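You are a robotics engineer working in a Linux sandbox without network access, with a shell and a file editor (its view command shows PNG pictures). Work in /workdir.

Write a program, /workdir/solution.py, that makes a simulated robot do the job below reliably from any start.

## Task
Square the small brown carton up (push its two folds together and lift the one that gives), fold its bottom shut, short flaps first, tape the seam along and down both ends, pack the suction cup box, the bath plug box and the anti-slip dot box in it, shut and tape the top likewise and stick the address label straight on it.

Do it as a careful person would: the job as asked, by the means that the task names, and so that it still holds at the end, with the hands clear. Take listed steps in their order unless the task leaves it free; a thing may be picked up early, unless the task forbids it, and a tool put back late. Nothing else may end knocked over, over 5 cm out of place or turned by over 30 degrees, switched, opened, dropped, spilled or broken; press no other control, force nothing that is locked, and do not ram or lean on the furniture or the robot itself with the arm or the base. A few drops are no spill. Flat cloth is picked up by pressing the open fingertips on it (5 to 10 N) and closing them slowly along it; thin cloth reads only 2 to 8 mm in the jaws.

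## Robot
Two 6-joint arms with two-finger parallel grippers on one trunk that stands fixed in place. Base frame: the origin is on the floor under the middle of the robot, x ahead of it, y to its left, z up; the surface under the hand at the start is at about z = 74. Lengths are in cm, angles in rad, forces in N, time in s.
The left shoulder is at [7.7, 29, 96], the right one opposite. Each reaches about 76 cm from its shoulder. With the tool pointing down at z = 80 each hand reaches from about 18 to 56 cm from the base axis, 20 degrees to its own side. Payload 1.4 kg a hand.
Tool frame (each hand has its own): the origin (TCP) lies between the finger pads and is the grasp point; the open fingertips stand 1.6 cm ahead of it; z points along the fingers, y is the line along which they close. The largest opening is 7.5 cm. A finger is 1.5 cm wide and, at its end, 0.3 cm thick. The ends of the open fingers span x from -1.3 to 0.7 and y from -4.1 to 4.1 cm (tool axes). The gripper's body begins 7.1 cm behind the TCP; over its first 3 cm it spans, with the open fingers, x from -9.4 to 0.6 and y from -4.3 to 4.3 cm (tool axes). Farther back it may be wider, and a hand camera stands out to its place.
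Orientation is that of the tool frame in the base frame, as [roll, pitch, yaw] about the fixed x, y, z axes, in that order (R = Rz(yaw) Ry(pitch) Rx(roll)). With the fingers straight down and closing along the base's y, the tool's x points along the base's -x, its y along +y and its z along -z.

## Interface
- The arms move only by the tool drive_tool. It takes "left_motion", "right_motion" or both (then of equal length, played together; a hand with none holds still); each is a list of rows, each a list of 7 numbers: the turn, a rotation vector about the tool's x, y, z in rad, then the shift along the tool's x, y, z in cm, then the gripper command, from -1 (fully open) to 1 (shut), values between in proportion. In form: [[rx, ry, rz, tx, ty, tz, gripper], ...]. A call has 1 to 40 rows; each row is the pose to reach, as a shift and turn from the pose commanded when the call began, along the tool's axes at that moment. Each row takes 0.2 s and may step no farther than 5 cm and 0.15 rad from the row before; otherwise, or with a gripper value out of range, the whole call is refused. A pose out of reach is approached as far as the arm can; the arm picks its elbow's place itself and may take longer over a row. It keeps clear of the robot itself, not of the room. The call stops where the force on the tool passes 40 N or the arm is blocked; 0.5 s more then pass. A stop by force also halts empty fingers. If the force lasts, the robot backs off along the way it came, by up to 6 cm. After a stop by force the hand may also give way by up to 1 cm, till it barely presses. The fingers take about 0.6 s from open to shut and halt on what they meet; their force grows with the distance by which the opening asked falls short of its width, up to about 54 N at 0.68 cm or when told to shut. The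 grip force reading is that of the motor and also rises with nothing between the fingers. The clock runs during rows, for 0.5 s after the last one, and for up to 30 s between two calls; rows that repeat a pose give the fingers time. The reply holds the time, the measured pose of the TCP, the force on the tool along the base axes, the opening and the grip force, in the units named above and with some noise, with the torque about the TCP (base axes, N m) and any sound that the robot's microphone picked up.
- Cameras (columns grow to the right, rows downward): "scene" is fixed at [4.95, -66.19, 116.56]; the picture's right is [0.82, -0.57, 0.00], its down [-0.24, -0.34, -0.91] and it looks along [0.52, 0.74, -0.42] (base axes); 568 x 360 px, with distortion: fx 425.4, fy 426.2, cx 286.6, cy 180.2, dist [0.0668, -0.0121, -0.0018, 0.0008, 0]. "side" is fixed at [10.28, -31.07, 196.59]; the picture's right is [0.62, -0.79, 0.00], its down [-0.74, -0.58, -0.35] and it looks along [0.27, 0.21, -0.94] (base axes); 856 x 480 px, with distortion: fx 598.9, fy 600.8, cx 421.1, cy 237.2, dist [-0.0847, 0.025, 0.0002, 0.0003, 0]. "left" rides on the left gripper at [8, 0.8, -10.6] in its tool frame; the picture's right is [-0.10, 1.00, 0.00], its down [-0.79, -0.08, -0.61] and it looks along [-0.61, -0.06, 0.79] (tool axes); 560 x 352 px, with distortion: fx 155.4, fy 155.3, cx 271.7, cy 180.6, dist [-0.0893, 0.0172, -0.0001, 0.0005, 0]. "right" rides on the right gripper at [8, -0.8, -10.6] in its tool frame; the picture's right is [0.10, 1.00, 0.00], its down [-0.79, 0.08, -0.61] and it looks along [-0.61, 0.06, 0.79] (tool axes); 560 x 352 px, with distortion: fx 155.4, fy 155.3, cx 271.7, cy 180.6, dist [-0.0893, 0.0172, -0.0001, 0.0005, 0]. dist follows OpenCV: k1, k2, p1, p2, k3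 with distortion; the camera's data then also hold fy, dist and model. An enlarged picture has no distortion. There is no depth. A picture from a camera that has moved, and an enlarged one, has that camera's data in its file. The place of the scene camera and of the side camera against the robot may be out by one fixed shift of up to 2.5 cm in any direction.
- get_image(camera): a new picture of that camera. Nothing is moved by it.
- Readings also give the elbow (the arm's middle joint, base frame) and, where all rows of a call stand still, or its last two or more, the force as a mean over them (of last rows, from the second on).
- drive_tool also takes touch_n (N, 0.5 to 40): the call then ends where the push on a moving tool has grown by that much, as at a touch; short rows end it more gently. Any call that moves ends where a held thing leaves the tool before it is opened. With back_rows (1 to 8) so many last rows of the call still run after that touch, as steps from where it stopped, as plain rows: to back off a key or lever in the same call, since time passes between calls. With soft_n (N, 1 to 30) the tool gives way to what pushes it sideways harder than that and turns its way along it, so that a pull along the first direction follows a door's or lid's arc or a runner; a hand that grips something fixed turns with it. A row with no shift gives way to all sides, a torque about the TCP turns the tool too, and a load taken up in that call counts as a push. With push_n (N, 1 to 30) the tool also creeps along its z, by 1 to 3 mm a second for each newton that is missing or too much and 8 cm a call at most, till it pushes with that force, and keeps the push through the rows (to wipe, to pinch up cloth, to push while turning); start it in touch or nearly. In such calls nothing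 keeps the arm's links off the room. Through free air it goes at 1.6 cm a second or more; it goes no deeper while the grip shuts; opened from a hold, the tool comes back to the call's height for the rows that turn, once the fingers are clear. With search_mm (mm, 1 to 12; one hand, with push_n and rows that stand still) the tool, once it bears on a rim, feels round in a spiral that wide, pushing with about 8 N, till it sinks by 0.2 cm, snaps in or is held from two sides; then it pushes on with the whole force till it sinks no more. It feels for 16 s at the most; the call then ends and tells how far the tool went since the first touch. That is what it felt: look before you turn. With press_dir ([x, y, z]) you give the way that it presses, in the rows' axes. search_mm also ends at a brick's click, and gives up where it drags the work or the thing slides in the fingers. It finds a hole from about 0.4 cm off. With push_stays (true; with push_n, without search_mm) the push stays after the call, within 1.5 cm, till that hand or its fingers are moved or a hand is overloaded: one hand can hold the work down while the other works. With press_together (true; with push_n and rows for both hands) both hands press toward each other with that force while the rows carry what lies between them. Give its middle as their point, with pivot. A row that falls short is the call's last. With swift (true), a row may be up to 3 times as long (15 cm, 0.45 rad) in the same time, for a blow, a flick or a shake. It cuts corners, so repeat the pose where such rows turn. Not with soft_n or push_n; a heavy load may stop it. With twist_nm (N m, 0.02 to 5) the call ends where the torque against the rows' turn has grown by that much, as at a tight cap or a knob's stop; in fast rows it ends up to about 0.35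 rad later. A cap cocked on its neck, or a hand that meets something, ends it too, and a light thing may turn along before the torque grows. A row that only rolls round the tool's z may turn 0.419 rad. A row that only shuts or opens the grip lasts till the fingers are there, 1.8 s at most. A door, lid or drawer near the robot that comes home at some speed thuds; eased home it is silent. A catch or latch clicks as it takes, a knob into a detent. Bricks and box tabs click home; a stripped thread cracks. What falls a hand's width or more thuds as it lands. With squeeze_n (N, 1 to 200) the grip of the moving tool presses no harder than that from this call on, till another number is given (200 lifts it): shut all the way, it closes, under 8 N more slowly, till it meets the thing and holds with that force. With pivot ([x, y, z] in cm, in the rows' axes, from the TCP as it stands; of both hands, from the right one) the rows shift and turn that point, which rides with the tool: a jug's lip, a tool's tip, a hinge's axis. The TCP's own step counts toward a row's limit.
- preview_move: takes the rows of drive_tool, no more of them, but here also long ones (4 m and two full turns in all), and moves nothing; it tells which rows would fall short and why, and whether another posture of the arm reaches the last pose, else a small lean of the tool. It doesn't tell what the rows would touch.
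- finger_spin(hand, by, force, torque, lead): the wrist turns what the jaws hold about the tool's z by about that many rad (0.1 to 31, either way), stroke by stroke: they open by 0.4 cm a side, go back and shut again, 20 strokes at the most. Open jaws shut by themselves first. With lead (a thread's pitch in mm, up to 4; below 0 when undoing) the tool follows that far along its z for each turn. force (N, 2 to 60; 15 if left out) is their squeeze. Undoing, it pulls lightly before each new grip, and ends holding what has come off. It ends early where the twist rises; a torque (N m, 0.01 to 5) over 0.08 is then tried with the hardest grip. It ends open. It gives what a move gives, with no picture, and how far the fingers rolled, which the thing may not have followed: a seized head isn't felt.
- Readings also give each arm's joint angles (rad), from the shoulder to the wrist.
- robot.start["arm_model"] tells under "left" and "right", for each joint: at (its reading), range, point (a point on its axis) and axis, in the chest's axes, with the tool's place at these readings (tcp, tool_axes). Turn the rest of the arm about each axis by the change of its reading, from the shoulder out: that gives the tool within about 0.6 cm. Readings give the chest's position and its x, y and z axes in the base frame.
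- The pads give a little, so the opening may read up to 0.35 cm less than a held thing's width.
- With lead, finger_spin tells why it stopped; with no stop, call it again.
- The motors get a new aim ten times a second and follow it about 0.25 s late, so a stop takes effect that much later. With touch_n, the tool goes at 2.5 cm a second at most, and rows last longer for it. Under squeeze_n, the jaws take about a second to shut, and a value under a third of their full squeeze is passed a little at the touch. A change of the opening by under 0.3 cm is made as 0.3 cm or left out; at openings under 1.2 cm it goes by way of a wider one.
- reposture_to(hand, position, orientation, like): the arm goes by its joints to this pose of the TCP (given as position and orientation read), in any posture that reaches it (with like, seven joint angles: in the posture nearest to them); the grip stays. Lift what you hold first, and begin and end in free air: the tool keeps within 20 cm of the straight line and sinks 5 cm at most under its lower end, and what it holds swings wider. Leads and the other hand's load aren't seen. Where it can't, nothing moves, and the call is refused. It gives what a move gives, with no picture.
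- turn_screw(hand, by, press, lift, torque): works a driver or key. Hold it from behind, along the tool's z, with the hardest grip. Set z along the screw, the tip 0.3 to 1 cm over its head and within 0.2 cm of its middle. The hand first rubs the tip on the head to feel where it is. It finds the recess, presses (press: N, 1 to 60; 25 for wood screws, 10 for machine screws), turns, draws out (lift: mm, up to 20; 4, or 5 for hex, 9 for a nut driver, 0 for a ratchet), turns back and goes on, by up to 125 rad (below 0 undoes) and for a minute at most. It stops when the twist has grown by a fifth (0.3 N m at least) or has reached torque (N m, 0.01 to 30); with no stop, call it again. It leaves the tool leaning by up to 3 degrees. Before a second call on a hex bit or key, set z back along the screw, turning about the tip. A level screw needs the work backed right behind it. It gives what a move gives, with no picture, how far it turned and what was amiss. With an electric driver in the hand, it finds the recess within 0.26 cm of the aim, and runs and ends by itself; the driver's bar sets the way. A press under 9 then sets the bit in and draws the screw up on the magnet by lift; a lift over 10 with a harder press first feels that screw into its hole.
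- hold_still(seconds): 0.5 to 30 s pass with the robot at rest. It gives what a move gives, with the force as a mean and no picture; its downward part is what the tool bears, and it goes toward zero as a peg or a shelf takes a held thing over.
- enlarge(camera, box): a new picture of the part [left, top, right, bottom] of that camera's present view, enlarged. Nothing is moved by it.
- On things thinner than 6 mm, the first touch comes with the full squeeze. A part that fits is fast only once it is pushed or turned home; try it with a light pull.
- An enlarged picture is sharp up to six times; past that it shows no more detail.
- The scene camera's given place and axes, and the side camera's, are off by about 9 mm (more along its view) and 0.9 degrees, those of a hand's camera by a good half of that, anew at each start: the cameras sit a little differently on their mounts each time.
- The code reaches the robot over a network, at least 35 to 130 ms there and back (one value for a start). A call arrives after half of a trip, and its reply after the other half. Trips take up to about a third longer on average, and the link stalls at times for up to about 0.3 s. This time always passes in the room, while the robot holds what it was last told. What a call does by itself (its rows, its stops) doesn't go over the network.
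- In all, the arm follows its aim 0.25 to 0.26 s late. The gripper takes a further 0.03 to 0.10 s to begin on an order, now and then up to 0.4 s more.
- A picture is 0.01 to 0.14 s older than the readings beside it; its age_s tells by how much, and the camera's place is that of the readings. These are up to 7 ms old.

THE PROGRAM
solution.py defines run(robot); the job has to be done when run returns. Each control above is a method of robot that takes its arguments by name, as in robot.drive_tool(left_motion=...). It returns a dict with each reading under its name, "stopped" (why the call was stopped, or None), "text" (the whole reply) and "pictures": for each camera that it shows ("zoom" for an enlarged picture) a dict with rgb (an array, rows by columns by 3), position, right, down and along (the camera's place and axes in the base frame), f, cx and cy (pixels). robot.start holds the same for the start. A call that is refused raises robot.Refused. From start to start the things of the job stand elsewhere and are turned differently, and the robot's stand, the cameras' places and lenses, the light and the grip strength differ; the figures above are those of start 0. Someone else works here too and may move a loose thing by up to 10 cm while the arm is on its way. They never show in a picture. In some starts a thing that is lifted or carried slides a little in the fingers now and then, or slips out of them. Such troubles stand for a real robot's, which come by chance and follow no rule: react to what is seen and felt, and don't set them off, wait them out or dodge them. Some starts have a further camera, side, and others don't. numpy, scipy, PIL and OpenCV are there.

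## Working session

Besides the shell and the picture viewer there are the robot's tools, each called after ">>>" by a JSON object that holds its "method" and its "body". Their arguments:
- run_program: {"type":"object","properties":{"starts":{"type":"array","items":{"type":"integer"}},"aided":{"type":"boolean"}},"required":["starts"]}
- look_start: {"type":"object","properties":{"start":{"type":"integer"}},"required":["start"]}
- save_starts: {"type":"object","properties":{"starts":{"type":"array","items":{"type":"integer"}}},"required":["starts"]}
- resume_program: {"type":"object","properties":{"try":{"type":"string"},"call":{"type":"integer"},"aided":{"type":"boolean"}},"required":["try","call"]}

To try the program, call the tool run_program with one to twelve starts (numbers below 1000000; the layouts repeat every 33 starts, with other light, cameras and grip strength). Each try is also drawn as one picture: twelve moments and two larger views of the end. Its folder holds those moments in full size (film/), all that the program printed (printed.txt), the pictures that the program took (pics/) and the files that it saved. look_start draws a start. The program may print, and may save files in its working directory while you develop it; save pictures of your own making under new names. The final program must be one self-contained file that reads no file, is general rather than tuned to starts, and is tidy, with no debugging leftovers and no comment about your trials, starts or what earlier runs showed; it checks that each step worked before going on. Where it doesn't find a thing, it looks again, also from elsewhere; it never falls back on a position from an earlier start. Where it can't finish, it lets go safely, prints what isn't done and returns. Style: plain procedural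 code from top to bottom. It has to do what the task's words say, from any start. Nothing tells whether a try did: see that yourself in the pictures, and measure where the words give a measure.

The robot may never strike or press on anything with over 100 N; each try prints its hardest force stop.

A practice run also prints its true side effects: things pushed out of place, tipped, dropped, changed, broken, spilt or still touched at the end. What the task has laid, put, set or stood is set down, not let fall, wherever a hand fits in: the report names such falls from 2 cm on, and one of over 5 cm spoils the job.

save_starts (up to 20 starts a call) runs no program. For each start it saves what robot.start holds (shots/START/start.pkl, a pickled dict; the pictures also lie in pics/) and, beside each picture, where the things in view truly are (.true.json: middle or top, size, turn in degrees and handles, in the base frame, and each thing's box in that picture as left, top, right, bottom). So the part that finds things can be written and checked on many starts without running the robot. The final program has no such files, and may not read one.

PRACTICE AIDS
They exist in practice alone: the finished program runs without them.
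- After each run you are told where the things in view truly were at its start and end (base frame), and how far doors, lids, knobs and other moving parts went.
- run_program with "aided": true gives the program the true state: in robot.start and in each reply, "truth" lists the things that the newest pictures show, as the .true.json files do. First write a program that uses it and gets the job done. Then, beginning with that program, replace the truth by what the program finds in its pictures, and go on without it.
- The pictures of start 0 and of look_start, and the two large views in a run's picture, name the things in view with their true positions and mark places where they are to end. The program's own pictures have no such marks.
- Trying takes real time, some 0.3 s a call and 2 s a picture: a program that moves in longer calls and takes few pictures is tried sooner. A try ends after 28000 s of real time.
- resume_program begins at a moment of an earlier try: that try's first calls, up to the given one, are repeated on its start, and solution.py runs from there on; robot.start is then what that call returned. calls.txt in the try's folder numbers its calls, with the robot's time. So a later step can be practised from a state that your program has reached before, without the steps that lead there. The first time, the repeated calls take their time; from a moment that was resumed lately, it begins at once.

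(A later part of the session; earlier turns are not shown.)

```bash
cd /workdir && cat src/20_clear.py src/30_sight.py
```

```text
# ---------------------------------------------------------------- keeping clear
# A hand and its arm are a set of balls (x, y, z, radius); the things of the room are blocks (pose, half sizes).

FINGER_BALLS = np.repeat([  # y is counted outward from the pad
    (-0.4, 0.1, 1.35, 0.25), (0.35, 0.1, 1.35, 0.25), (0.2, 0.3, -1.0, 0.4), (-2.0, 0.25, -0.5, 0.4),
    (-3.7, 0.45, -2.6, 0.5), (-0.1, 0.7, -3.3, 0.7), (-5.5, 0.7, -4.0, 0.7), (-8.5, 0.9, -5.3, 0.9),
    (-0.5, 1.1, -5.4, 1.1), (-3.5, 1.1, -5.2, 1.1)], 2, axis=0)
FINGER_SIDES = np.tile((1, -1), len(FINGER_BALLS) // 2)
BODY_BALLS = np.array([(x, y, -8.3, 2.2) for x in (-1.2, -4.4, -7.6) for y in (-2.6, 0, 2.6)]
                      + [(-4.4, 0, z, 3.3) for z in (-12, -15.5, -19)]
                      + [(0.5, 0, -11.7, 1.0), (3, 0, -11.7, 1.0), (5.5, 0, -11.7, 1.0), (8.4, 0, -11.3, 2.9)])
LINK_BALLS = np.array([(0, 0, 1 - t, t, 3.8) for t in (0, 0.5, 1)]  # shares of shoulder, elbow, pitch joint and wrist
                      + [(0, 1 - t, t, 0, 4.0) for t in np.linspace(0, 0.85, 6)] + [(0.25, 0.75, 0, 0, 4.2)])
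TIPS, FINGERS = 8, len(FINGER_BALLS)  # so many of a hand's first balls are its fingertips and its fingers
ROBOT_BLOCKS = [(frame(None, (0, 0, 70)), vec(15.5, 42, 20)), (frame(None, (-8, 0, 110)), vec(5, 5, 40)), (frame(None, (-4, 0, 160)), vec(12, 13, 20)),
                (frame(None, (6, 30, 95)), vec(6.5, 5.5, 6.5)), (frame(None, (6, -30, 95)), vec(6.5, 5.5, 6.5))]


def packed(blocks):
    return np.array([b[0][:3, :3] for b in blocks]), np.array([b[0][:3, 3] for b in blocks]), np.array([b[1] for b in blocks])


def room(*left_out):
    """All that a hand must keep clear of, but for the named things."""
    return packed(ROBOT_BLOCKS + [b for name in S["things"] if name not in left_out for b in parts_of(name)])


def balls_at(hand, q, gap, load=None):
    T, points = arm_chain(hand, q)
    own = np.vstack([FINGER_BALLS, BODY_BALLS] + ([] if load is None else [load]))
    own[:FINGERS, 1] = (own[:FINGERS, 1] + gap / 2) * FINGER_SIDES
    own[:, :3] = at(T, own[:, :3])
    return np.vstack([own, np.column_stack([LINK_BALLS[:, :4] @ np.array(points), LINK_BALLS[:, 4]])])


def balls(hand, T, gap=0.0, load=None):
    """Balls of a hand, its load and its arm in the base frame."""
    return balls_at(hand, reached(hand, T), gap, load)


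def distances(B, blocks):
    """Distance of each ball from the nearest of the packed blocks."""
    R, p, half = blocks
    d = np.abs((B[None, :, :3] - p[:, None]) @ R) - half[:, None]
    return (np.linalg.norm(np.maximum(d, 0), axis=2) + np.minimum(d.max(axis=2), 0)).min(axis=0) - B[:, 3]


def between(A, B):
    """Least distance between two sets of balls."""
    return float((np.linalg.norm(A[:, None, :3] - B[None, :, :3], axis=2) - A[:, None, 3] - B[None, :, 3]).min())


def margin(hand, T, far, near=None, gap=0.0, touching=TIPS, load=None):
    """Room to spare at a pose in cm, where 0.1 rad to a joint's limit counts as 1 cm. The first balls may touch `near`."""
    spare = 10 * slack(hand, T)
    if spare < 0:
        return spare - 2
    B = balls(hand, T, gap, load)
    spare = min(spare, distances(B, far).min())
    return spare if near is None else min(spare, distances(B[touching:], near).min())


def leanings(most, rolls=range(0, 360, 30)):
    """Orientations of a tool that points down, leaning by up to `most` degrees."""
    found = []
    for lean in range(0, most + 1, 15):
        for way in range(0, 360, 30 if lean else 360):
            tilt = turn((cos(way), sin(way), 0), lean)
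            found += [tilt @ tool((0, 0, 0), -UP, (cos(roll), sin(roll), 0))[:3, :3] for roll in rolls]
    return found


def tip_at(point, R, local=TIP):
    return frame(R, point - R @ local)


def other(hand):
    return HANDS[1 - HANDS.index(hand)]


def standing(hand):
    """Balls of a hand where it is now."""
    return balls(hand, S["pose"][hand], S["gap"][hand], S["load"].get(hand))


def spare_room(B, blocks, partner):
    """Distance of each ball from the blocks and from the other arm's balls."""
    apart_from = (np.linalg.norm(B[:, None, :3] - partner[None, :, :3], axis=2) - partner[:, 3]).min(axis=1) - B[:, 3] - 1
    return np.minimum(distances(B, blocks), apart_from)


def free_way(hand, a, b, ends, gap, blocks, wanted=2.5):
    """Whether the straight way between two sets of joint angles keeps clear; less is asked near the tight `ends`."""
    load, partner = S["load"].get(hand), standing(other(hand))
    marks = [(B, spare_room(B, blocks, partner)) for B in (balls_at(hand, q, gap, load) for q in ends)]
    count = int(np.abs((b - a) * vec(50, 50, 40, 25, 20, 12)).sum() / 2.0) + 1
    for i in sorted(range(1, count + 1), key=lambda i: -(i & -i)):
        B = balls_at(hand, a + (b - a) * i / count, gap, load)
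        need = np.min([had - 0.3 + 0.12 * np.linalg.norm(B[:, :3] - M[:, :3], axis=1) for M, had in marks], axis=0)
        if (spare_room(B, blocks, partner) < np.minimum(need, wanted)).any():
            return False
    return True


def within_limits(q, spare=0.02):
    return np.clip(q, JOINT_LOW + spare, JOINT_HIGH - spare)


def route(hand, start, goal, gap, blocks):
    """Joint angles on a free way from one pose to another: straight if it can be, else from two random trees."""
    ends = [within_limits(reached(hand, T)) for T in (start, goal)]
    if free_way(hand, *ends, ends, gap, blocks):
        return ends
    dice = np.random.default_rng(0)
    trees = [[(q, None)] for q in ends]
    low, high = within_limits(vec(-1.6, -0.6, 0.6, -9, -1.3, -9), 0.08), within_limits(vec(1.6, 1.5, 2.7, 9, 1.3, 9), 0.08)
    for step in range(2500):
        tree, facing = trees[step % 2], trees[1 - step % 2]
        aim = dice.uniform(low, high) if step % 3 == 0 else np.clip(tree[dice.integers(len(tree))][0] + dice.normal(0, 0.3, 6), low, high)
        node = min(tree, key=lambda n: np.abs(n[0] - aim).sum())
        q = node[0] + (aim - node[0]) * min(1.0, dice.uniform(0.1, 0.5) / (np.abs(aim - node[0]).max() + 1e-9))
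        if not free_way(hand, node[0], q, ends, gap, blocks):
            continue
        tree.append((q, node))
        meeting = min(facing, key=lambda n: np.abs(n[0] - q).sum())
        if free_way(hand, q, meeting[0], ends, gap, blocks):
            halves = [[], []]
            for half, node in zip(halves, (tree[-1], meeting)):
                while node:
                    half.append(node[0])
                    node = node[1]
            way = halves[step % 2][::-1] + halves[1 - step % 2]
            kept = [0]
            while kept[-1] < len(way) - 1:
                i = kept[-1]
                kept.append(next(j for j in range(len(way) - 1, i, -1) if j == i + 1 or free_way(hand, way[i], way[j], ends, gap, blocks)))
            return [way[i] for i in kept]
    raise Failed("the %s hand finds no free way" % hand)


def withdraw(robot, hand, wanted=3.0):
    """Take a hand a short way off from what it is near, with its fingers as they are."""
    blocks, partner, gap = room(), standing(other(hand)), S["gap"][hand]
    start = within_limits(reached(hand, S["pose"][hand]))
    dice = np.random.default_rng(0)
    steps = dice.normal(0, 1, (1500, 6)) * np.linspace(0, 0.3, 1500)[:, None] * vec(0.5, 0.7, 1, 1, 0.6, 0.3)
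    for step in sorted(steps, key=lambda d: np.abs(d * vec(3, 2, 1.5, 1, 1.5, 1)).sum()):
        q = within_limits(start + step, 0.05)
        if spare_room(balls_at(hand, q, gap, S["load"].get(hand)), blocks, partner).min() >= wanted and free_way(hand, start, q, [start], gap, blocks):
            return drive(robot, {hand: joint_path(hand, S["aim"][hand], arm_chain(hand, q)[0], 2.0, 0.1)})
    raise Failed("the %s hand finds no way out" % hand)


def travel(robot, hand, goal, grip=None, left_out=(), cm=4.0, rad=0.14):
    """Take a hand to a pose through free air."""
    gap = S["gap"][hand] if grip is None else max(S["gap"][hand], (1 - grip) * 3.75)
    way = route(hand, S["aim"][hand], goal, gap, room(*left_out))
    poses = [S["aim"][hand]] + [arm_chain(hand, q)[0] for q in way[1:]]
    path = [T for A, B in zip(poses, poses[1:]) for T in joint_path(hand, A, B, cm, rad)]
    reply = drive(robot, {hand: path}, None if grip is None else {hand: grip})
    if apart(S["pose"][hand], poses[-1])[0] > 3.5:
        raise Failed("the %s hand was stopped on its way" % hand)
    return reply
# ---------------------------------------------------------------- seeing
# A thing is a set of coloured blocks that depends on a few numbers; these are fitted to the edges in the pictures.

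COLOURS = {  # hue, its spread, least and most saturation, in the plane of log(red / green) and log(blue / green)
    "card": (304.5, 14, 0.2, 0.56), "tape": (301, 11, 0.54, 2.0), "yellow": (283, 9, 0.5, 2.0),
    "green": (220, 25, 0.3, 2.0), "blue": (158, 13, 0.35, 2.0), "steel blue": (136, 12, 0.35, 2.0)}
CORNERS = np.array([(x, y, z) for x in (-1, 1) for y in (-1, 1) for z in (-1, 1)], float)
EDGES = [(i, j) for i in range(8) for j in range(i) if np.abs(CORNERS[i] - CORNERS[j]).sum() == 2]


def likeness(colours, kind):
    """From 0 to 1, how well white-balanced colours match a kind."""
    logs = np.log(colours + 0.05)
    red, blue, light = logs[..., 0] - logs[..., 1], logs[..., 2] - logs[..., 1], colours.mean(axis=-1)
    saturation = np.hypot(red, blue)
    if kind in COLOURS:
        hue, spread, least, most = COLOURS[kind]
        off = np.abs(wrap(np.degrees(np.arctan2(blue, red)) - hue))
        return np.clip(np.minimum(2 - 1.5 * off / spread, 0.5 + np.minimum(saturation - least, most - saturation) / 0.1), 0, 1)
    grey = np.clip(2.5 - saturation / 0.08, 0, 1)
    return np.clip(2.5 - light / 0.18, 0, 1) if kind == "dark" else grey * np.clip(light / 0.2 - 2.2, 0, 1)


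def make_view(camera, picture):
    """A picture with its white balanced, its camera's data and the arms as they stood."""
    rgb = cv2.GaussianBlur(np.asarray(picture["rgb"], np.float32), (0, 0), 0.7)
    some = rgb[::4, ::4].reshape(-1, 3)
    greys = some[(np.ptp(np.log(some + 8), axis=1) < 0.3) & (some.max(axis=1) < 250)]
    white = np.median(greys[greys.sum(axis=1) >= np.percentile(greys.sum(axis=1), 65)], axis=0) if len(greys) else vec(140, 140, 140)
    axes = Rotation.from_matrix(np.column_stack([picture[axis] for axis in ("right", "down", "along")])).as_matrix()
    view = dict(camera=camera, rgb=(rgb / white).astype(np.float32), T=frame(axes, picture["position"]), error=np.zeros(6),
                focus=vec(picture["f"], picture.get("fy", picture["f"])), middle=vec(picture["cx"], picture["cy"]),
                lens=np.asarray(picture.get("dist", np.zeros(5)), float), poses=dict(S["pose"]))
    view["pivot"] = S["pose"][camera][:3, 3] if camera in HANDS else view["T"][:3, 3]
    view["hidden"] = arms_in(view)
    return view


def camera_pose(view):
    R = cv2.Rodrigues(view["error"][:3])[0]
    return frame(R @ view["T"][:3, :3], view["pivot"] + R @ (view["T"][:3, 3] - view["pivot"]) + view["error"][3:])


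def project(view, points, T=None):
    """Pixels of points; those behind the camera or far outside its view get a place well off the picture."""
    d = at(inv(camera_pose(view) if T is None else T), points)
    depth = np.maximum(d[..., 2], 1e-3)
    x, y = d[..., 0] / depth, d[..., 1] / depth
    k1, k2, p1, p2, k3 = view["lens"]
    r = np.minimum(x * x + y * y, 9.0)
    scale = 1 + r * (k1 + r * (k2 + r * k3)) if view["camera"] in HANDS else 1 + np.minimum(r, 1) * (k1 + np.minimum(r, 1) * k2)
    bent = np.stack([x * scale + 2 * p1 * x * y + p2 * (r + 2 * x * x), y * scale + p1 * (r + 2 * y * y) + 2 * p2 * x * y], axis=-1)
    return np.clip(bent * view["focus"] + view["middle"], -5e3, 5e3)


def arms_in(view):
    """Mask of the picture where the robot and what it holds may be."""
    mask = np.zeros(view["rgb"].shape[:2], np.uint8)
    eye, ring = view["T"][:3, 3], np.array([(cos(a), sin(a)) for a in range(0, 360, 30)])
    for hand in HANDS:
        own, B = hand == view["camera"], standing(hand)
        shoulder, elbow = arm_chain(hand, reached(hand, S["pose"][hand]))[1][:2]
        B = np.vstack([B] + [np.r_[shoulder + (elbow - shoulder) * t, 4.5] for t in (0, 0.25, 0.5)])
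        groups = [np.arange(0, FINGERS, 2), np.arange(1, FINGERS, 2)] + [[i] for i in range(FINGERS, len(B))]
        for group in groups:
            outline = []
            for ball in B[group]:
                to = ball[:3] - eye
                radius = ball[3] + (0.4 if own else 1.2)
                if to @ view["T"][:3, 2] > 2 * radius and not (own and np.linalg.norm(to) < 10.5 and len(group) == 1):
                    side = unit(cross(to, view["T"][:3, 1]))
                    outline.append(project(view, ball[:3] + radius * ring @ np.array([side, unit(cross(to, side))]), view["T"]))
            if outline:
                cv2.fillConvexPoly(mask, cv2.convexHull(np.vstack(outline).astype(np.int32)), 1)
    return mask


def colours_at(view, pixels):
    """Colours at pixels, and whether each of these lies in the picture and is not hidden by the robot."""
    flat = pixels.reshape(-1, 2).astype(np.float32)
    flat = np.vstack([flat, np.zeros((-len(flat) % 256, 2), np.float32)]).reshape(-1, 256, 2)
    count = pixels[..., 0].size
    colours = cv2.remap(view["rgb"], flat, None, cv2.INTER_LINEAR, borderMode=cv2.BORDER_REPLICATE).reshape(-1, 3)[:count]
    hidden = cv2.remap(view["hidden"], flat, None, cv2.INTER_NEAREST, borderValue=1).ravel()[:count]
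    return colours.reshape(*pixels.shape[:-1], 3), hidden.reshape(pixels.shape[:-1]) == 0


def first_hit(eye, points, blocks):
    """For the rays from the eye through points: the first block met (-1 for none), its distance and its face's normal."""
    R, p, half = blocks
    rays = (points - eye) / np.linalg.norm(points - eye, axis=1)[:, None]
    origin, way = np.einsum("bi,bij->bj", eye - p, R)[:, None], rays @ R + 1e-12
    middle, width = -origin / way, half[:, None] / np.abs(way)
    enter, leave = (middle - width).max(axis=2), (middle + width).min(axis=2)
    enter = np.where((enter < leave) & (enter > 0), enter, np.inf)
    which, each = enter.argmin(axis=0), np.arange(len(points))
    distance, face = enter[which, each], (middle - width)[which, each].argmax(axis=1)
    return np.where(np.isfinite(distance), which, -1), distance, R[which, :, face]


def edge_points(parts):
    """Points on the blocks' edges: the block of each, and its place and its edge's direction in that block's frame."""
    owners, places, ways = [], [], []
    for index, (_, half, _) in enumerate(parts):
        for i, j in EDGES:
            a, b = CORNERS[i] * half, CORNERS[j] * half
            length = np.abs(a - b).sum()
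            count = int(min(length / 1.3, 4 * math.sqrt(length) - 2) + 0.3)
            places += [a + (b - a) * (k + 0.5) / count for k in range(count)]
            owners += [index] * count
            ways += [(b - a) / length] * count
    return np.array(owners), np.array(places), np.array(ways)


def placed(parts, owners, places):
    R, p, _ = packed(parts)
    return np.einsum("nij,nj->ni", R[owners], places) + p[owners]


def find_edges(view, parts, samples, others, reach):
    """Look across a thing's visible edges for their place in a picture, up to `reach` pixels away.

    Gives the samples used, their normals in the picture, where along these the edges lie, and a weight for each."""
    owners, places, ways = samples
    eye, P = camera_pose(view)[:3, 3], placed(parts, owners, places)
    across = np.cross(np.einsum("nij,nj->ni", packed(parts)[0][owners], ways), P - eye)
    distance = np.linalg.norm(P - eye, axis=1)
    across *= (distance / view["focus"][0] / (np.linalg.norm(across, axis=1) + 1e-9))[:, None]
    blocks, use = packed(parts + others), np.flatnonzero(colours_at(view, project(view, P))[1])
    (a, far_a, face_a), (b, far_b, face_b) = (first_hit(eye, P[use] + across[use] * side, blocks) for side in (0.4, -0.4))
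    flip = far_b < far_a
    inner, outer = np.where(flip, b, a), np.where(flip, a, b)
    seen = (inner >= 0) & (inner < len(parts)) & (np.abs(np.minimum(far_a, far_b) - distance[use]) < 0.45)
    across[use[~flip]] *= -1
    use, inner, outer, near, far = use[seen], inner[seen], outer[seen], np.minimum(far_a, far_b)[seen], np.maximum(far_a, far_b)[seen]
    kinds = np.array([kind for _, _, kind in parts + others] + [""])
    beyond, far_beyond, face_beyond = first_hit(eye, P[use] + across[use] * 2.5, blocks)
    _, _, face_within = first_hit(eye, P[use] - across[use] * 2.5, blocks)
    outline = (kinds[outer] != kinds[inner]) & (kinds[beyond] != kinds[inner])
    crease = (kinds[beyond] == kinds[inner]) & (np.abs((face_beyond * face_within).sum(axis=1)) < 0.8) & (np.abs((face_a * face_b).sum(axis=1)) < 0.8)[seen]
    step = (kinds[outer] == kinds[inner]) & (kinds[beyond] == kinds[inner]) & (far - near > 2)
    use, inner, outline = (v[outline | crease | step] for v in (use, inner, outline))
    if not len(use):
        return use, np.zeros((0, 2)), np.zeros(0), np.zeros(0), outline
    pixels = project(view, P[use])
    tangents = project(view, P[use] + 0.02 * np.einsum("nij,nj->ni", packed(parts)[0][owners[use]], ways[use])) - pixels
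    tangents /= np.linalg.norm(tangents, axis=1)[:, None] + 1e-12
    normals = tangents[:, ::-1] * vec(1, -1)
    normals *= np.sign((normals * (project(view, P[use] + across[use]) - pixels)).sum(axis=1))[:, None]
    offsets = np.arange(-reach - 3, reach + 4)
    colours, shown = colours_at(view, pixels[:, None, None] + normals[:, None, None] * offsets[:, None, None] + tangents[:, None, None] * vec(-1.5, 0, 1.5)[:, None])
    colours, shown = colours.mean(axis=2), shown.all(axis=2)
    like = np.zeros(shown.shape)
    for kind in set(kinds[inner]):
        like[kinds[inner] == kind] = likeness(colours[kinds[inner] == kind], kind)
    contrast = np.linalg.norm(np.sqrt(colours[:, 2:]) - np.sqrt(colours[:, :-2]), axis=2)
    before, here, after = contrast[:, 1:-3], contrast[:, 2:-2], contrast[:, 3:-1]
    inside, outside = np.maximum(like[:, :-6], like[:, 1:-5]), like[:, 6:]
    worth = here / (here + 0.05) * (here >= before) * (here > after) * (here > 0.015) * shown[:, :-6] * shown[:, 6:]
    worth *= np.where(outline[:, None], inside * (1 - 0.85 * outside), 0.4 * inside * outside)
    best = (worth / (1 + (offsets[3:-3] / reach) ** 2)).argmax(axis=1)
    each = np.arange(len(use))
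    before, here, after = before[each, best], here[each, best], after[each, best]
    found = offsets[3:-3][best] + 0.5 * (before - after) / np.minimum(before - 2 * here + after, -1e-6)
    return use, normals, (normals * pixels).sum(axis=1) + found, worth[each, best], outline


def camera_spread(view):
    return np.r_[np.radians([3.0] * 3), [0.45] * 3] if view["camera"] in HANDS else np.r_[np.radians([0.7] * 3), [1.5] * 3]


def fit(views, names, reaches=(14, 9, 6, 4, 3), still=()):
    """Adjust the named things (but for the `still` ones) and the cameras' errors to the edges in the views.

    Gives, for each thing, the share of its visible outline that was found, and how many points that outline has."""
    things, free = S["things"], [name for name in names if name not in still]
    owners = [things[name] for name in free] + views
    keys = ["numbers"] * len(free) + ["error"] * len(views)
    starts = np.cumsum([0] + [len(owner[key]) for owner, key in zip(owners, keys)])
    expected = np.concatenate([things[name]["numbers"] for name in free] + [view.get("expected", np.zeros(6)) for view in views])
    spread = np.concatenate([things[name]["spread"] for name in free] + [view.get("spread", camera_spread(view)) for view in views])
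    samples = {name: edge_points(parts_of(name)) for name in names}
    for reach in reaches:
        parts, rows, misses, weights = {name: parts_of(name) for name in things}, [], [], []
        tally = {name: np.zeros(2) for name in names}
        for name in names:
            P, slopes = placed(parts[name], *samples[name][:2]), []
            for i in range(len(things[name]["numbers"]) if name in free else 0):
                nudged = things[name]["numbers"] + 0.01 * np.eye(len(things[name]["numbers"]))[i]
                slopes.append((placed(parts_of(name, nudged), *samples[name][:2]) - P) / 0.01)
            others = [part for key, more in parts.items() if key != name for part in more]
            for k, view in enumerate(views):
                use, normals, found, worth, outline = find_edges(view, parts[name], samples[name], others, reach)
                here = (normals * project(view, P[use])).sum(axis=1)
                pull = np.column_stack([((normals * project(view, P[use] + 0.01 * axis)).sum(axis=1) - here) / 0.01 for axis in np.eye(3)])
                row = np.zeros((len(use), starts[-1]))
                for i, slope in enumerate(slopes):
                    row[:, starts[free.index(name)] + i] = (pull * slope[use]).sum(axis=1)
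                first = starts[len(free) + k]
                row[:, first:first + 6] = -np.hstack([np.cross(P[use] - view["pivot"] - view["error"][3:], pull), pull])
                rows, misses, weights = rows + [row], misses + [found - here], weights + [worth]
                tally[name] += ((np.abs(found - here) < 2) & (worth > 0.15))[outline].sum(), outline.sum()
        J, miss, weight = np.vstack(rows), np.concatenate(misses), np.concatenate(weights)
        now, step = np.concatenate([owner[key] for owner, key in zip(owners, keys)]), np.zeros(starts[-1])
        for scale in (0.6, 0.4, 0.25, 0.2, 0.2):
            w = weight / (1 + ((miss - J @ step) / (scale * reach)) ** 2) ** 2 / (reach / 2.5) ** 2
            normal = (J.T * w) @ J + np.diag(spread ** -2.0)
            step = np.linalg.solve(normal, (J.T * w) @ miss + (expected - now) / spread ** 2)
        doubt = np.sqrt(np.diag(np.linalg.inv(normal)))
        for i, (owner, key) in enumerate(zip(owners, keys)):
            owner[key] = (now + step)[starts[i]:starts[i + 1]]
            owner["doubt"] = doubt[starts[i]:starts[i + 1]]
    return {name: (hit / max(total, 1), total) for name, (hit, total) in tally.items()}
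```

```bash
cd /workdir && cat src/40_fold.py src/50_turn.py src/60_tape.py
```

```text
# ---------------------------------------------------------------- folding the flaps

PUSH_RADIUS = 6.2  # a fingertip bears on a flap this far from its hinge
PALM_REACH, PALM_HEIGHT = 4.8, 4.6  # how far in and how high a fingertip holds a half folded long flap


def on_flap(C, theta, side, end, angle, along=0.0, off=0.3):
    """A point on a flap's outer face and the way to push it shut."""
    hinge, axis, out, normal, _ = flap(side, end, theta, angle)
    radius = np.interp(angle, (40, 90, 130), (PUSH_RADIUS, 5.0, 5.9))
    return at(C, hinge + out * radius + normal * off + axis * along), -C[:3, :3] @ normal


def sides_for(C, theta, sides):
    """Which hand takes which of two opposite flaps."""
    return dict(zip(HANDS, sorted(sides, key=lambda side: -at(C, wall(side, theta)[0]) @ vec(0.2, 1, 0))))


def push_flaps(robot, pose, angles, force):
    """Fold two flaps toward each other; `pose` gives a hand's pose, its touching point and the way to push at an angle."""
    forces = dict.fromkeys(HANDS, force)
    for angle in angles:
        for _ in range(3):
            wanted = {hand: pose(hand, angle) for hand in HANDS}
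            share = np.interp(angle, (0, 30, 90), (0, 0.7, 1))
            move_both(robot, *[[bearing(hand, T, way * forces[hand] * share, point)] for hand, (T, point, way) in wanted.items()], cm=1.2)
            lags = {hand: (at(T, point) - at(S["pose"][hand], point)) @ way for hand, (T, point, way) in wanted.items()}
            forces = {hand: float(np.clip(forces[hand] + 2.0 * lags[hand], 2.0, 16.0)) for hand in HANDS}
            log("      fold", angle, *lags.values(), "F", *forces.values(), *[(at(S["pose"][hand], point) - at(T, point)).round(1) for hand, (T, point, way) in wanted.items()]); carton_state(robot)
            if sum(lags.values()) < 1.6:
                break
    return sum(lags.values()) / 2


def short_flap_pose(C, theta, side, end, hold, angle, off=0.3):
    """The open hand folds a short flap with its inner finger; the outer one ends outside the wall."""
    along, sign, splay, lean_high, lean_low = hold
    point, way = on_flap(C, theta, side, end, angle, along, off)
    _, axis, normal, _, _ = wall(side, theta)
    axis, normal = C[:3, :3] @ axis, C[:3, :3] @ normal
    lean = np.interp(angle, (45, 120), (lean_high, lean_low))
    z = -UP * cos(lean) - sign * axis * sin(lean) - normal * sin(splay)
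    T = tool(point, z, cross(normal, z) * np.sign(cross(normal, z) @ axis) * sign)
    finger = vec(0, -3.9 * np.sign(T[:3, 1] @ normal), 1.6)
    return tip_at(point, T[:3, :3], finger), finger, way


def plan_short_flaps(C, theta, end, flaps):
    """The hold of each hand with the most room to spare, and that room."""
    who, far, best = sides_for(C, theta, ("left", "right")), room("carton"), (-9.0, None)
    angles = (0, 45, 90, 130)
    near = [packed(carton_blocks(C, theta, {**flaps, ("left", end): a, ("right", end): a})) for a in angles]
    for along in (-3.5, 3.5):
        found = {}
        for hand, side in who.items():
            options = []
            for sign in (1, -1):
                for splay in (0, 12):
                    def spare(lean, keys):
                        return min(margin(hand, short_flap_pose(C, theta, side, end, (along, sign, splay, lean, lean), angles[k], 2.5 if k == 0 else 0.8)[0],
                                          far, near[k], 7.5, FINGERS) for k in keys)
                    high = max((min(spare(lean, (0, 1)), 1.5) - abs(lean) / 100, lean) for lean in range(-40, 41, 10))
                    low = max((min(spare(lean, (2, 3)), 1.5) - abs(lean) / 100, lean) for lean in range(-20, 21, 5))
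                    options.append((min(high[0], low[0]) - splay / 100, (along, sign, splay, high[1], low[1])))
            found[hand] = max(options)
        worth = min(worth for worth, _ in found.values())
        if worth > best[0]:
            best = worth, {hand: hold for hand, (_, hold) in found.items()}
    return best


def fold_short_flaps(robot, C, theta, end, flaps):
    """Fold both short flaps in and squeeze each against its wall, so that they stay down."""
    who = sides_for(C, theta, ("left", "right"))
    worth, holds = plan_short_flaps(C, theta, end, flaps)
    log("! short", worth, holds)
    if worth < -0.5:
        raise Failed("the short flaps are out of reach")

    def pose(hand, angle, off=0.3):
        return short_flap_pose(C, theta, who[hand], end, holds[hand], angle, off)

    for hand in HANDS:
        travel(robot, hand, pose(hand, 0, 2.5)[0], OPEN)
    push_flaps(robot, pose, (15, 30, 45, 60, 75, 90, 110, 130), 6.0)
    snap(robot, "plunged", size=28)
    pressed = {hand: bearing(hand, pose(hand, 130)[0], -UP * 3) for hand in HANDS}
    drive(robot, {hand: line(S["aim"][hand], pressed[hand], least=8) for hand in HANDS}, dict.fromkeys(HANDS, gap_command(1.2)))
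    state(robot, "pinched"); carton_state(robot); snap(robot, "pinched", size=28)
    drive(robot, {hand: [pose(hand, 130)[0]] * 3 for hand in HANDS}, dict.fromkeys(HANDS, OPEN))
    move_both(robot, *[[pose(hand, angle)[0] for angle in (110, 90, 70, 50)] for hand in HANDS], cm=1.5)


def palm_pose(C, theta, side, end, hold, inward, height):
    """The open hand leans away from a flap: its upper fingertip folds the flap, its lower one comes to rest on the wall."""
    sign, splay, lean = hold
    hinge, axis, _, normal, _ = flap(side, end, theta, 0)
    axis, normal = C[:3, :3] @ axis, C[:3, :3] @ normal
    y = sign * (normal * cos(splay) - UP * sin(splay))
    z = -(UP * cos(splay) + normal * sin(splay)) * cos(lean) + axis * sin(lean)
    finger = vec(0, -sign * (palm_gap(splay) + 0.3) / 2, 1.6)
    return tool(at(C, hinge) + normal * (CARD / 2 + 0.2 - inward) + UP * height, z, cross(y, z), finger), finger, normal


def palm_gap(splay):
    return min(7.5, PALM_REACH / cos(splay) - 0.3)


def plan_long_flaps(C, theta, end, flaps):
    """The hold of each hand with the most room to spare, and that room."""
    who, far = sides_for(C, theta, ("front", "back")), room("carton")
    stages = ((-2.5, PALM_HEIGHT, 0), (PALM_REACH, PALM_HEIGHT, 45), (PALM_REACH, 0, 90))
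    near = [packed(carton_blocks(C, theta, {**flaps, ("front", end): a, ("back", end): a})) for _, _, a in stages]
    found = {}
    for hand, side in who.items():
        options = []
        for hold in [(sign, splay, lean) for sign in (1, -1) for splay in (30, 35, 40, 45, 50) for lean in range(-60, 61, 10)]:
            spare = min(margin(hand, palm_pose(C, theta, side, end, hold, inward, height)[0], far, blocks, palm_gap(hold[1]), TIPS)
                        for (inward, height, _), blocks in zip(stages, near))
            if spare > -1:
                T, finger, _ = palm_pose(C, theta, side, end, hold, PALM_REACH, 0)
                spare = min(spare, margin(hand, bearing(hand, T, -UP * 10, finger), far, None, 7.5) - 0.5)
            options.append((min(spare, 1.5) - abs(hold[2]) / 150 + (hold[1] - 50) / 30, hold))
        found[hand] = max(options)
    return min(worth for worth, _ in found.values()), {hand: hold for hand, (_, hold) in found.items()}


def fold_long_flaps(robot, C, theta, end, flaps):
    """Crease both long flaps shut; they spring half open again."""
    who = sides_for(C, theta, ("front", "back"))
    worth, holds = plan_long_flaps(C, theta, end, flaps)
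    log("! long", worth, holds)
    if worth < -0.3:
        raise Failed("the long flaps are out of reach")

    def push(inward, height, squeeze, down):
        goals = {hand: palm_pose(C, theta, who[hand], end, holds[hand], inward, height) for hand in HANDS}
        move_both(robot, *[[bearing(hand, T, -normal * squeeze - UP * down, finger)] for hand, (T, finger, normal) in goals.items()], cm=1.0)
        lags = [at(S["pose"][hand], finger) - at(T, finger) for hand, (T, finger, _) in goals.items()]
        log("      push", inward, height, squeeze, *[e.round(1) for e in lags]); carton_state(robot)
        return sum(lag @ normal for lag, (_, _, normal) in zip(lags, goals.values()))

    for hand in HANDS:
        travel(robot, hand, palm_pose(C, theta, who[hand], end, holds[hand], -2.5, PALM_HEIGHT)[0], gap_command(palm_gap(holds[hand][1])))
    push(-0.3, PALM_HEIGHT + 0.4, 0, 0)
    push(2, PALM_HEIGHT, 6, 0)
    for squeeze in (8, 10, 12, 14):
        if push(PALM_REACH, PALM_HEIGHT - 0.2, squeeze, 2.5) < 1.2:
            break
    snap(robot, "palm", size=28)
    push(PALM_REACH, 2.5, 4, 7)
    push(PALM_REACH, 0, 2, 10)
    state(robot, "shut"); snap(robot, "shut", size=28)
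    move_both(robot, *[[palm_pose(C, theta, who[hand], end, holds[hand], *step)[0] for step in ((PALM_REACH - 0.5, 0), (3.5, 4), (0, 6))] for hand in HANDS], cm=1.0)
# ---------------------------------------------------------------- turning the carton
# A way for the carton: the axis of its own that it is tipped about, by how much, and the x, y and turn that it gets.

PROPPED = 54  # tipped so far, the carton leans on the left fingers by its own weight


def carried(way, t):
    """Where the carton is at the share t of a way."""
    (axis, tilt, x, y, yaw), numbers = way, numbers_of("carton")
    R = turn(UP, np.interp(t, (0.1, 0.85), (numbers[2], yaw))) @ S["posture"] @ turn(axis, np.interp(t, (0.05, 0.9), (0, tilt)))
    place = numbers[:2] + (vec(x, y) - numbers[:2]) * np.interp(t, (0.05, 0.75), (0, 1))
    return resting(R, place, numbers[3], np.interp(t, (0, 0.15, 0.9, 1), (0, 1.8, 1.8, -0.2)))


def carton_clearance(C, theta):
    """How far the carton's outline stays from the other things on the table."""
    corners = at(C, carton_corners(theta))
    points = np.array([corners[i] + (corners[j] - corners[i]) * t for i, j in EDGES for t in np.linspace(0, 1, 9)])
    return distances(np.column_stack([points, np.zeros(len(points))]), room("carton", "table")).min()


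def flap_grip(C, theta, grip, bend, bent=True, back=0.0):
    """Tool pose that pinches a flap which is bent outward by `bend`, or is about to be."""
    side, along, slant, sign = grip
    hinge, axis, out, normal, _ = flap(side, theta, -bend)
    z = axis * sin(slant) - out * cos(slant)
    return C @ tool(hinge + axis * along + (out if bent else UP) * 5.8 - z * back, z, cross(sign * normal, z))


def plan_pinch(ways, sides, bends):
    """The worth, hand, grip, bend and way of the best way to carry the carton by a flap; ways come with a liking each."""
    (C, theta), far, best = carton(), room("carton"), (-9.0,)
    near = {side: carton_blocks(np.eye(4), theta, without=side) for side in sides}
    stops = [(way, min(2.0, min(carton_clearance(B, theta) for B in frames)), liking, frames) for way, liking in ways
             for frames in [[carried(way, t) for t in (1, 0.9, 0.7, 0.45, 0.25)]]]

    def spare(hand, B, grip, gap, *bending):
        return margin(hand, flap_grip(B, theta, grip, *bending), far, packed([(B @ T, half) for T, half, _ in near[grip[0]]]), gap, 0)

    for hand in HANDS:
        for grip in [(side, along, slant, sign) for side in sides for along in (0, -3.5, 3.5) for slant in (0, -15, 15, -30, 30) for sign in (1, -1)]:
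            for bend in bends:
                worth = min(2.0, spare(hand, C, grip, 6.0, bend, False), spare(hand, C, grip, 6.0, bend, False, 4) + 0.5, spare(hand, C, grip, 0.4, bend))
                if worth > 0.6:
                    break
            for way, clearance, liking, frames in stops:
                least, bonus = min(worth, clearance), liking - bend / 40 - abs(grip[2]) / 100
                for B in frames:
                    if least >= 0.3 and least + bonus > best[0]:
                        least = min(least, spare(hand, B, grip, 0.4, 0))
                if least >= 0.3 and least + bonus > best[0]:
                    best = least + bonus, hand, grip, bend, way
    return best


def carry_by_flap(robot, plan):
    """Take the carton by a flap and stand it where the plan says."""
    if len(plan) == 1:
        raise Failed("no flap to carry the carton by is in reach")
    (C, theta), (_, hand, grip, bend, way) = carton(), plan
    log("! pinch", plan)  #DEV
    travel(robot, hand, flap_grip(C, theta, grip, bend, False, 4), gap_command(6))
    move(robot, hand, flap_grip(C, theta, grip, bend, False))
    drive(robot, {hand: line(S["aim"][hand], flap_grip(C, theta, grip, bend), least=5)}, {hand: SHUT})
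    state(robot, "pinched", [hand]); snap(robot, "pinched", size=30)  #DEV
    poses = [flap_grip(carried(way, t), theta, grip, bend * max(0, 1 - 4 * t)) for t in np.linspace(0.05, 1, 20)]
    move(robot, hand, *[bearing(hand, T, UP) for T in poses], cm=2, rad=0.1)
    state(robot, "set", [hand]); carton_state(robot); snap(robot, "set", size=30)  #DEV
    set_grip(robot, hand, gap_command(2.0))
    set_grip(robot, hand, gap_command(6.0))
    S["posture"], numbers_of("carton")[:3] = STANDING, way[2:]
    withdraw(robot, hand)


def toppled(goal, t):
    """The carton at the share t of its way from upside down to propped at x, y and turn; at 2 it lies."""
    numbers = numbers_of("carton")
    x, y, yaw = numbers[:3] + (goal - numbers[:3]) * min(1.0, 2 * t)
    return resting(turn(UP, yaw) @ turn((0, 1, 0), np.interp(t, (0.4, 1, 2), (0, PROPPED, 90))) @ UPSIDE_DOWN, (x, y), numbers[3])


def wall_touch(hand, hold, goal, t, off=0.0):
    """The shut fingers in the middle of a hand's long wall, and the way to push."""
    C, sign = toppled(goal, t), 1 if hand == "left" else -1
    swing, lean = np.add(hold[1], np.subtract(hold[2], hold[1]) * min(1.0, 2 * t))
    level = sign * cross(C[:3, 1], UP) * cos(swing) + C[:3, 1] * sin(swing)
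    return tool(at(C, (sign * (WIDE / 2 + CARD + 0.3 + off), 0, 0)), level * cos(lean) - UP * sin(lean), hold[0] * cross(level, UP), TIP), -sign * C[:3, 0]


def letting_down(hold, goal):
    """The left hand's poses as it lowers the carton's edge and slides out from under it."""
    T, push = wall_touch("left", hold, goal, 1)
    low = shifted(T, UP * (TABLE + 1.0 - at(T, TIP)[2]))
    return low, shifted(low, -unit(push * vec(1, 1, 0)) * 7)


def plan_toppling(goals):
    """The worth, holds and goal of the best way to lay the carton down between both hands; goals come with a liking each."""
    theta, far, best = carton()[1], room("carton"), (-9.0,)
    for goal, liking in sorted(goals, key=lambda pair: -pair[1]):
        near = {t: packed(carton_blocks(toppled(goal, t), theta)) for t in (0, 0.25, 0.5, 1)}
        worth, holds = min(2.0, min(carton_clearance(toppled(goal, t), theta) for t in (0.25, 0.5, 1, 2))), {}
        for hand in HANDS:
            def spare(hold, *stops):
                return min(margin(hand, wall_touch(hand, hold, goal, t, off)[0], far, near[t], 0.0, FINGERS) for t, off in stops)

            options = [(-9.0, None)]
            for sign in (1, -1) if worth + liking > best[0] else ():
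                firsts = sorted((min(2.0, spare((sign, aim, aim), (0, 3), (0, 0))) - abs(aim[0]) / 200, aim) for aim in product(range(-60, 61, 20), (15, 30, 45, 60)))
                for last in product((0, 20, -20, 40), (35, 42) if hand == "left" else (30, 45, 60)):
                    least = spare((sign, last, last), (0.5, 0), (1, 0), (1, 3 * (hand == "right")))
                    if hand == "left":
                        least = min([least] + [margin(hand, T, far) + 0.8 for T in letting_down((sign, last, last), goal)])
                    options += [(min(start, least, spare((sign, first, last), (0.25, 0))) - abs(last[0]) / 100, (sign, first, last)) for start, first in firsts[-3:] if least > 0]
            worth, holds[hand] = min(worth, max(options)[0]), max(options)[1]
        if worth > 0 and worth + liking > best[0]:
            best = worth + liking, holds, goal
    return best


def topple_carton(robot, plan):
    """Tip the carton over between both hands and let it down on the left fingers, so that it lies open to the right hand."""
    if len(plan) == 1:
        raise Failed("no way to turn the carton over is in reach")
    _, holds, goal = plan
    log("! topple", plan)  #DEV

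    def guide(steps, **options):
        touches = {hand: [(wall_touch(hand, holds[hand], goal, t), force) for t, force in steps] for hand in HANDS}
        move_both(robot, *[[bearing(hand, T, push * force) for (T, push), force in touches[hand]] for hand in HANDS], **options)
        state(robot, "guide %.2f" % steps[-1][0]); carton_state(robot); snap(robot, "guide", size=30)  #DEV

    for hand in HANDS:
        travel(robot, hand, wall_touch(hand, holds[hand], goal, 0, 3)[0], SHUT)
    guide([(0, 0), (0, 5)], cm=1)
    guide([(t, 5) for t in np.linspace(0.05, 0.5, 10)], cm=1.5, rad=0.08)
    guide([(t, 5) for t in np.linspace(0.55, 1, 10)] + [(1, 0)], cm=1.2, rad=0.08)
    move(robot, "right", wall_touch("right", holds["right"], goal, 1, 4)[0])
    for T in letting_down(holds["left"], goal):
        move(robot, "left", T, cm=0.7)
        state(robot, "down", ["left"]); carton_state(robot); snap(robot, "down", size=30, cams=("scene", "left"))  #DEV
    numbers = numbers_of("carton")
    S["posture"], numbers[:] = LYING, (*goal, numbers[3], 0, 0, 0, 0)
# ---------------------------------------------------------------- taping
# The gun's frame: origin in the middle of the roll, x toward the nose, z along the roll's axis (up as it lies).

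ROLLER, ROLLER_RADIUS = vec(10.55, -5.86, 0), 1.15
GUN_CENTRE, GUN_WEIGHT = vec(-1.5, -1, 0), 4.5
GUN_BALLS = np.array([(10.4, -5.6, z, 1.3) for z in (-1.4, 1.4)] + [(8, -4.3, z, 1.6) for z in (-1.2, 1.2)] + [(5.5, -3, 0, 2.7)]
                     + [(3.4 * cos(a), 3.4 * sin(a), z, 2.1) for a in range(0, 360, 45) for z in (-0.8, 0.8)]
                     + [(x, -2.8, 0, 1.8) for x in (-8, -11, -14, -17)])


def gun_frame(numbers):
    return on_table(numbers, 2.9)


def gun_shape(numbers):
    G = gun_frame(numbers)
    return [block(G, (11, 11, 5.8)), block(G @ frame(None, (7, -3.8, 0)), (9.5, 6.5, 5.8)), block(G @ frame(None, (-12, -2.8, 0)), (13, 2.4, 5.8))]


def gun_grip(way, lean, x=-8.0):
    """Tool pose on the gun's handle; the hand's camera is over the roll (way 1) or away from it (way -1)."""
    return tool((x, -2.8, -0.5), (sin(lean), 0, -cos(lean)), (way, 0, 0))


def take_gun(robot, G, grip):
    S["room"]["gun"] = gun_blocks(G)
    T = G @ grip
    travel(robot, "right", shifted(T, -T[:3, 2] * 6), gap_command(6))
    move(robot, "right", T, cm=1.5)
    set_grip(robot, "right", SHUT, 5)
    S["held"] = inv(G) @ S["pose"]["right"]
    S["load"]["right"] = np.column_stack([at(inv(S["held"]), GUN_BALLS[:, :3]), GUN_BALLS[:, 3]])
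    del S["room"]["gun"]
    move(robot, "right", gun_aim(G), gun_aim(shifted(G, UP * 5)))


def gun_aim(G, force=(0, 0, 0)):
    """The pose to command so that the held gun stands at G and its roller pushes with a force."""
    T, roller = G @ S["held"], at(G, ROLLER)
    return bearing("right", T, vec(*force) + UP * GUN_WEIGHT, at(inv(T), roller), cross(at(G, GUN_CENTRE) - roller, UP * GUN_WEIGHT) / 100)


def lay_gun(robot, G):
    travel(robot, "right", gun_aim(shifted(G, UP * 5)))
    move(robot, "right", gun_aim(shifted(G, UP * 0.5)), G @ S["held"], cm=1.2)
    set_grip(robot, "right", gap_command(6))
    S["load"].pop("right")
    S["room"]["gun"] = gun_blocks(G)
    move(robot, "right", shifted(S["aim"]["right"], -S["aim"]["right"][:3, 2] * 6))


def seam_frame(C, end):
    """Origin in the middle of the shut flaps, x along the seam to the left, z up."""
    along = C[:3, 1] * np.sign(C[1, 1])
    return frame(turn(UP, yaw_of(along)), at(C, (0, 0, ENDS[end] * (HIGH + CARD) / 2)))


def rolling(B, along, height, tilt):
    """The gun with its roller's axis at a place in the seam's frame; tilt 0 has the nose down, more has it forward."""
    x, y = vec(sin(tilt), 0, -cos(tilt)), vec(-cos(tilt), 0, -sin(tilt))
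    R = np.column_stack([x, y, cross(x, y)])
    return B @ frame(R, vec(along, 0, height) - R @ ROLLER)


def straddle(B, hold, height):
    along, lean, sign = hold
    return B @ tool((along, 0, height), (-sin(lean), 0, -cos(lean)), (sign, 0, 0), TIP)


def hold_flaps(robot, B):
    """Press both long flaps shut with the left hand, a fingertip on each."""
    far, near = room("carton"), packed(S["room"]["carton"])
    gun = balls("right", rolling(B, 0, ROLLER_RADIUS, 0) @ gun_grip(1, 10), 2.2, np.column_stack([at(inv(gun_grip(1, 10)), GUN_BALLS[:, :3]), GUN_BALLS[:, 3]]))
    options = []
    for hold in [(along, lean, sign) for along in (6, 8) for lean in range(0, 51, 10) for sign in (1, -1)]:
        spare = min(margin("left", straddle(B, hold, 7), far, near, 7.5), margin("left", straddle(B, hold, 0), far, None, 3))
        if spare > 0:
            options.append((min(spare, 1.5, between(gun, balls("left", straddle(B, hold, 0), 3)) / 2) - hold[1] / 100, hold))
    worth, hold = max(options)
    log("! hold", worth, hold)
    travel(robot, "left", straddle(B, hold, 7), OPEN)
    move(robot, "left", straddle(B, hold, 4), bearing("left", straddle(B, hold, 2.5), -UP * 8), cm=1)
    drive(robot, {"left": line(S["aim"]["left"], bearing("left", straddle(B, hold, 0), -UP * 15), least=8)}, {"left": gap_command(3)})
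    return hold


def beside(B, hold, height):
    """The left hand's two fingertips on the far flap, clear of the gun's lane."""
    along, out, sign, splay, lean = hold
    return B @ tool((along, -out, height), (-sin(lean), sin(splay) * cos(lean), -cos(splay) * cos(lean)), (0, sign, 0), TIP)


def plan_beside(B, guns):
    """The hold beside the lane that keeps farthest from the gun's poses and the room."""
    far, near, options = room("carton"), packed(S["room"]["carton"]), []
    right = np.vstack([balls("right", G @ S["held"], 2.2, S["load"]["right"]) for G in guns])
    for hold in [(along, out, sign, splay, lean) for along in (0, 3, 6) for out in (5, 6) for sign in (1, -1) for splay in (15, 30, 45) for lean in (0, 15, 30, 45)]:
        T = beside(B, hold, 0)
        spare = margin("left", T, far, near, 0.0)
        if spare > 0.3:
            spare = min(spare + 0.5, margin("left", beside(B, hold, 4), far, near, 0.0) + 0.5, between(right, balls("left", T, 0.0)), 2.0)
            options.append((spare - hold[1] / 3 - (hold[3] + hold[4]) / 100, spare, hold))
    return max(options, default=(0, -9, None))[1:]
```

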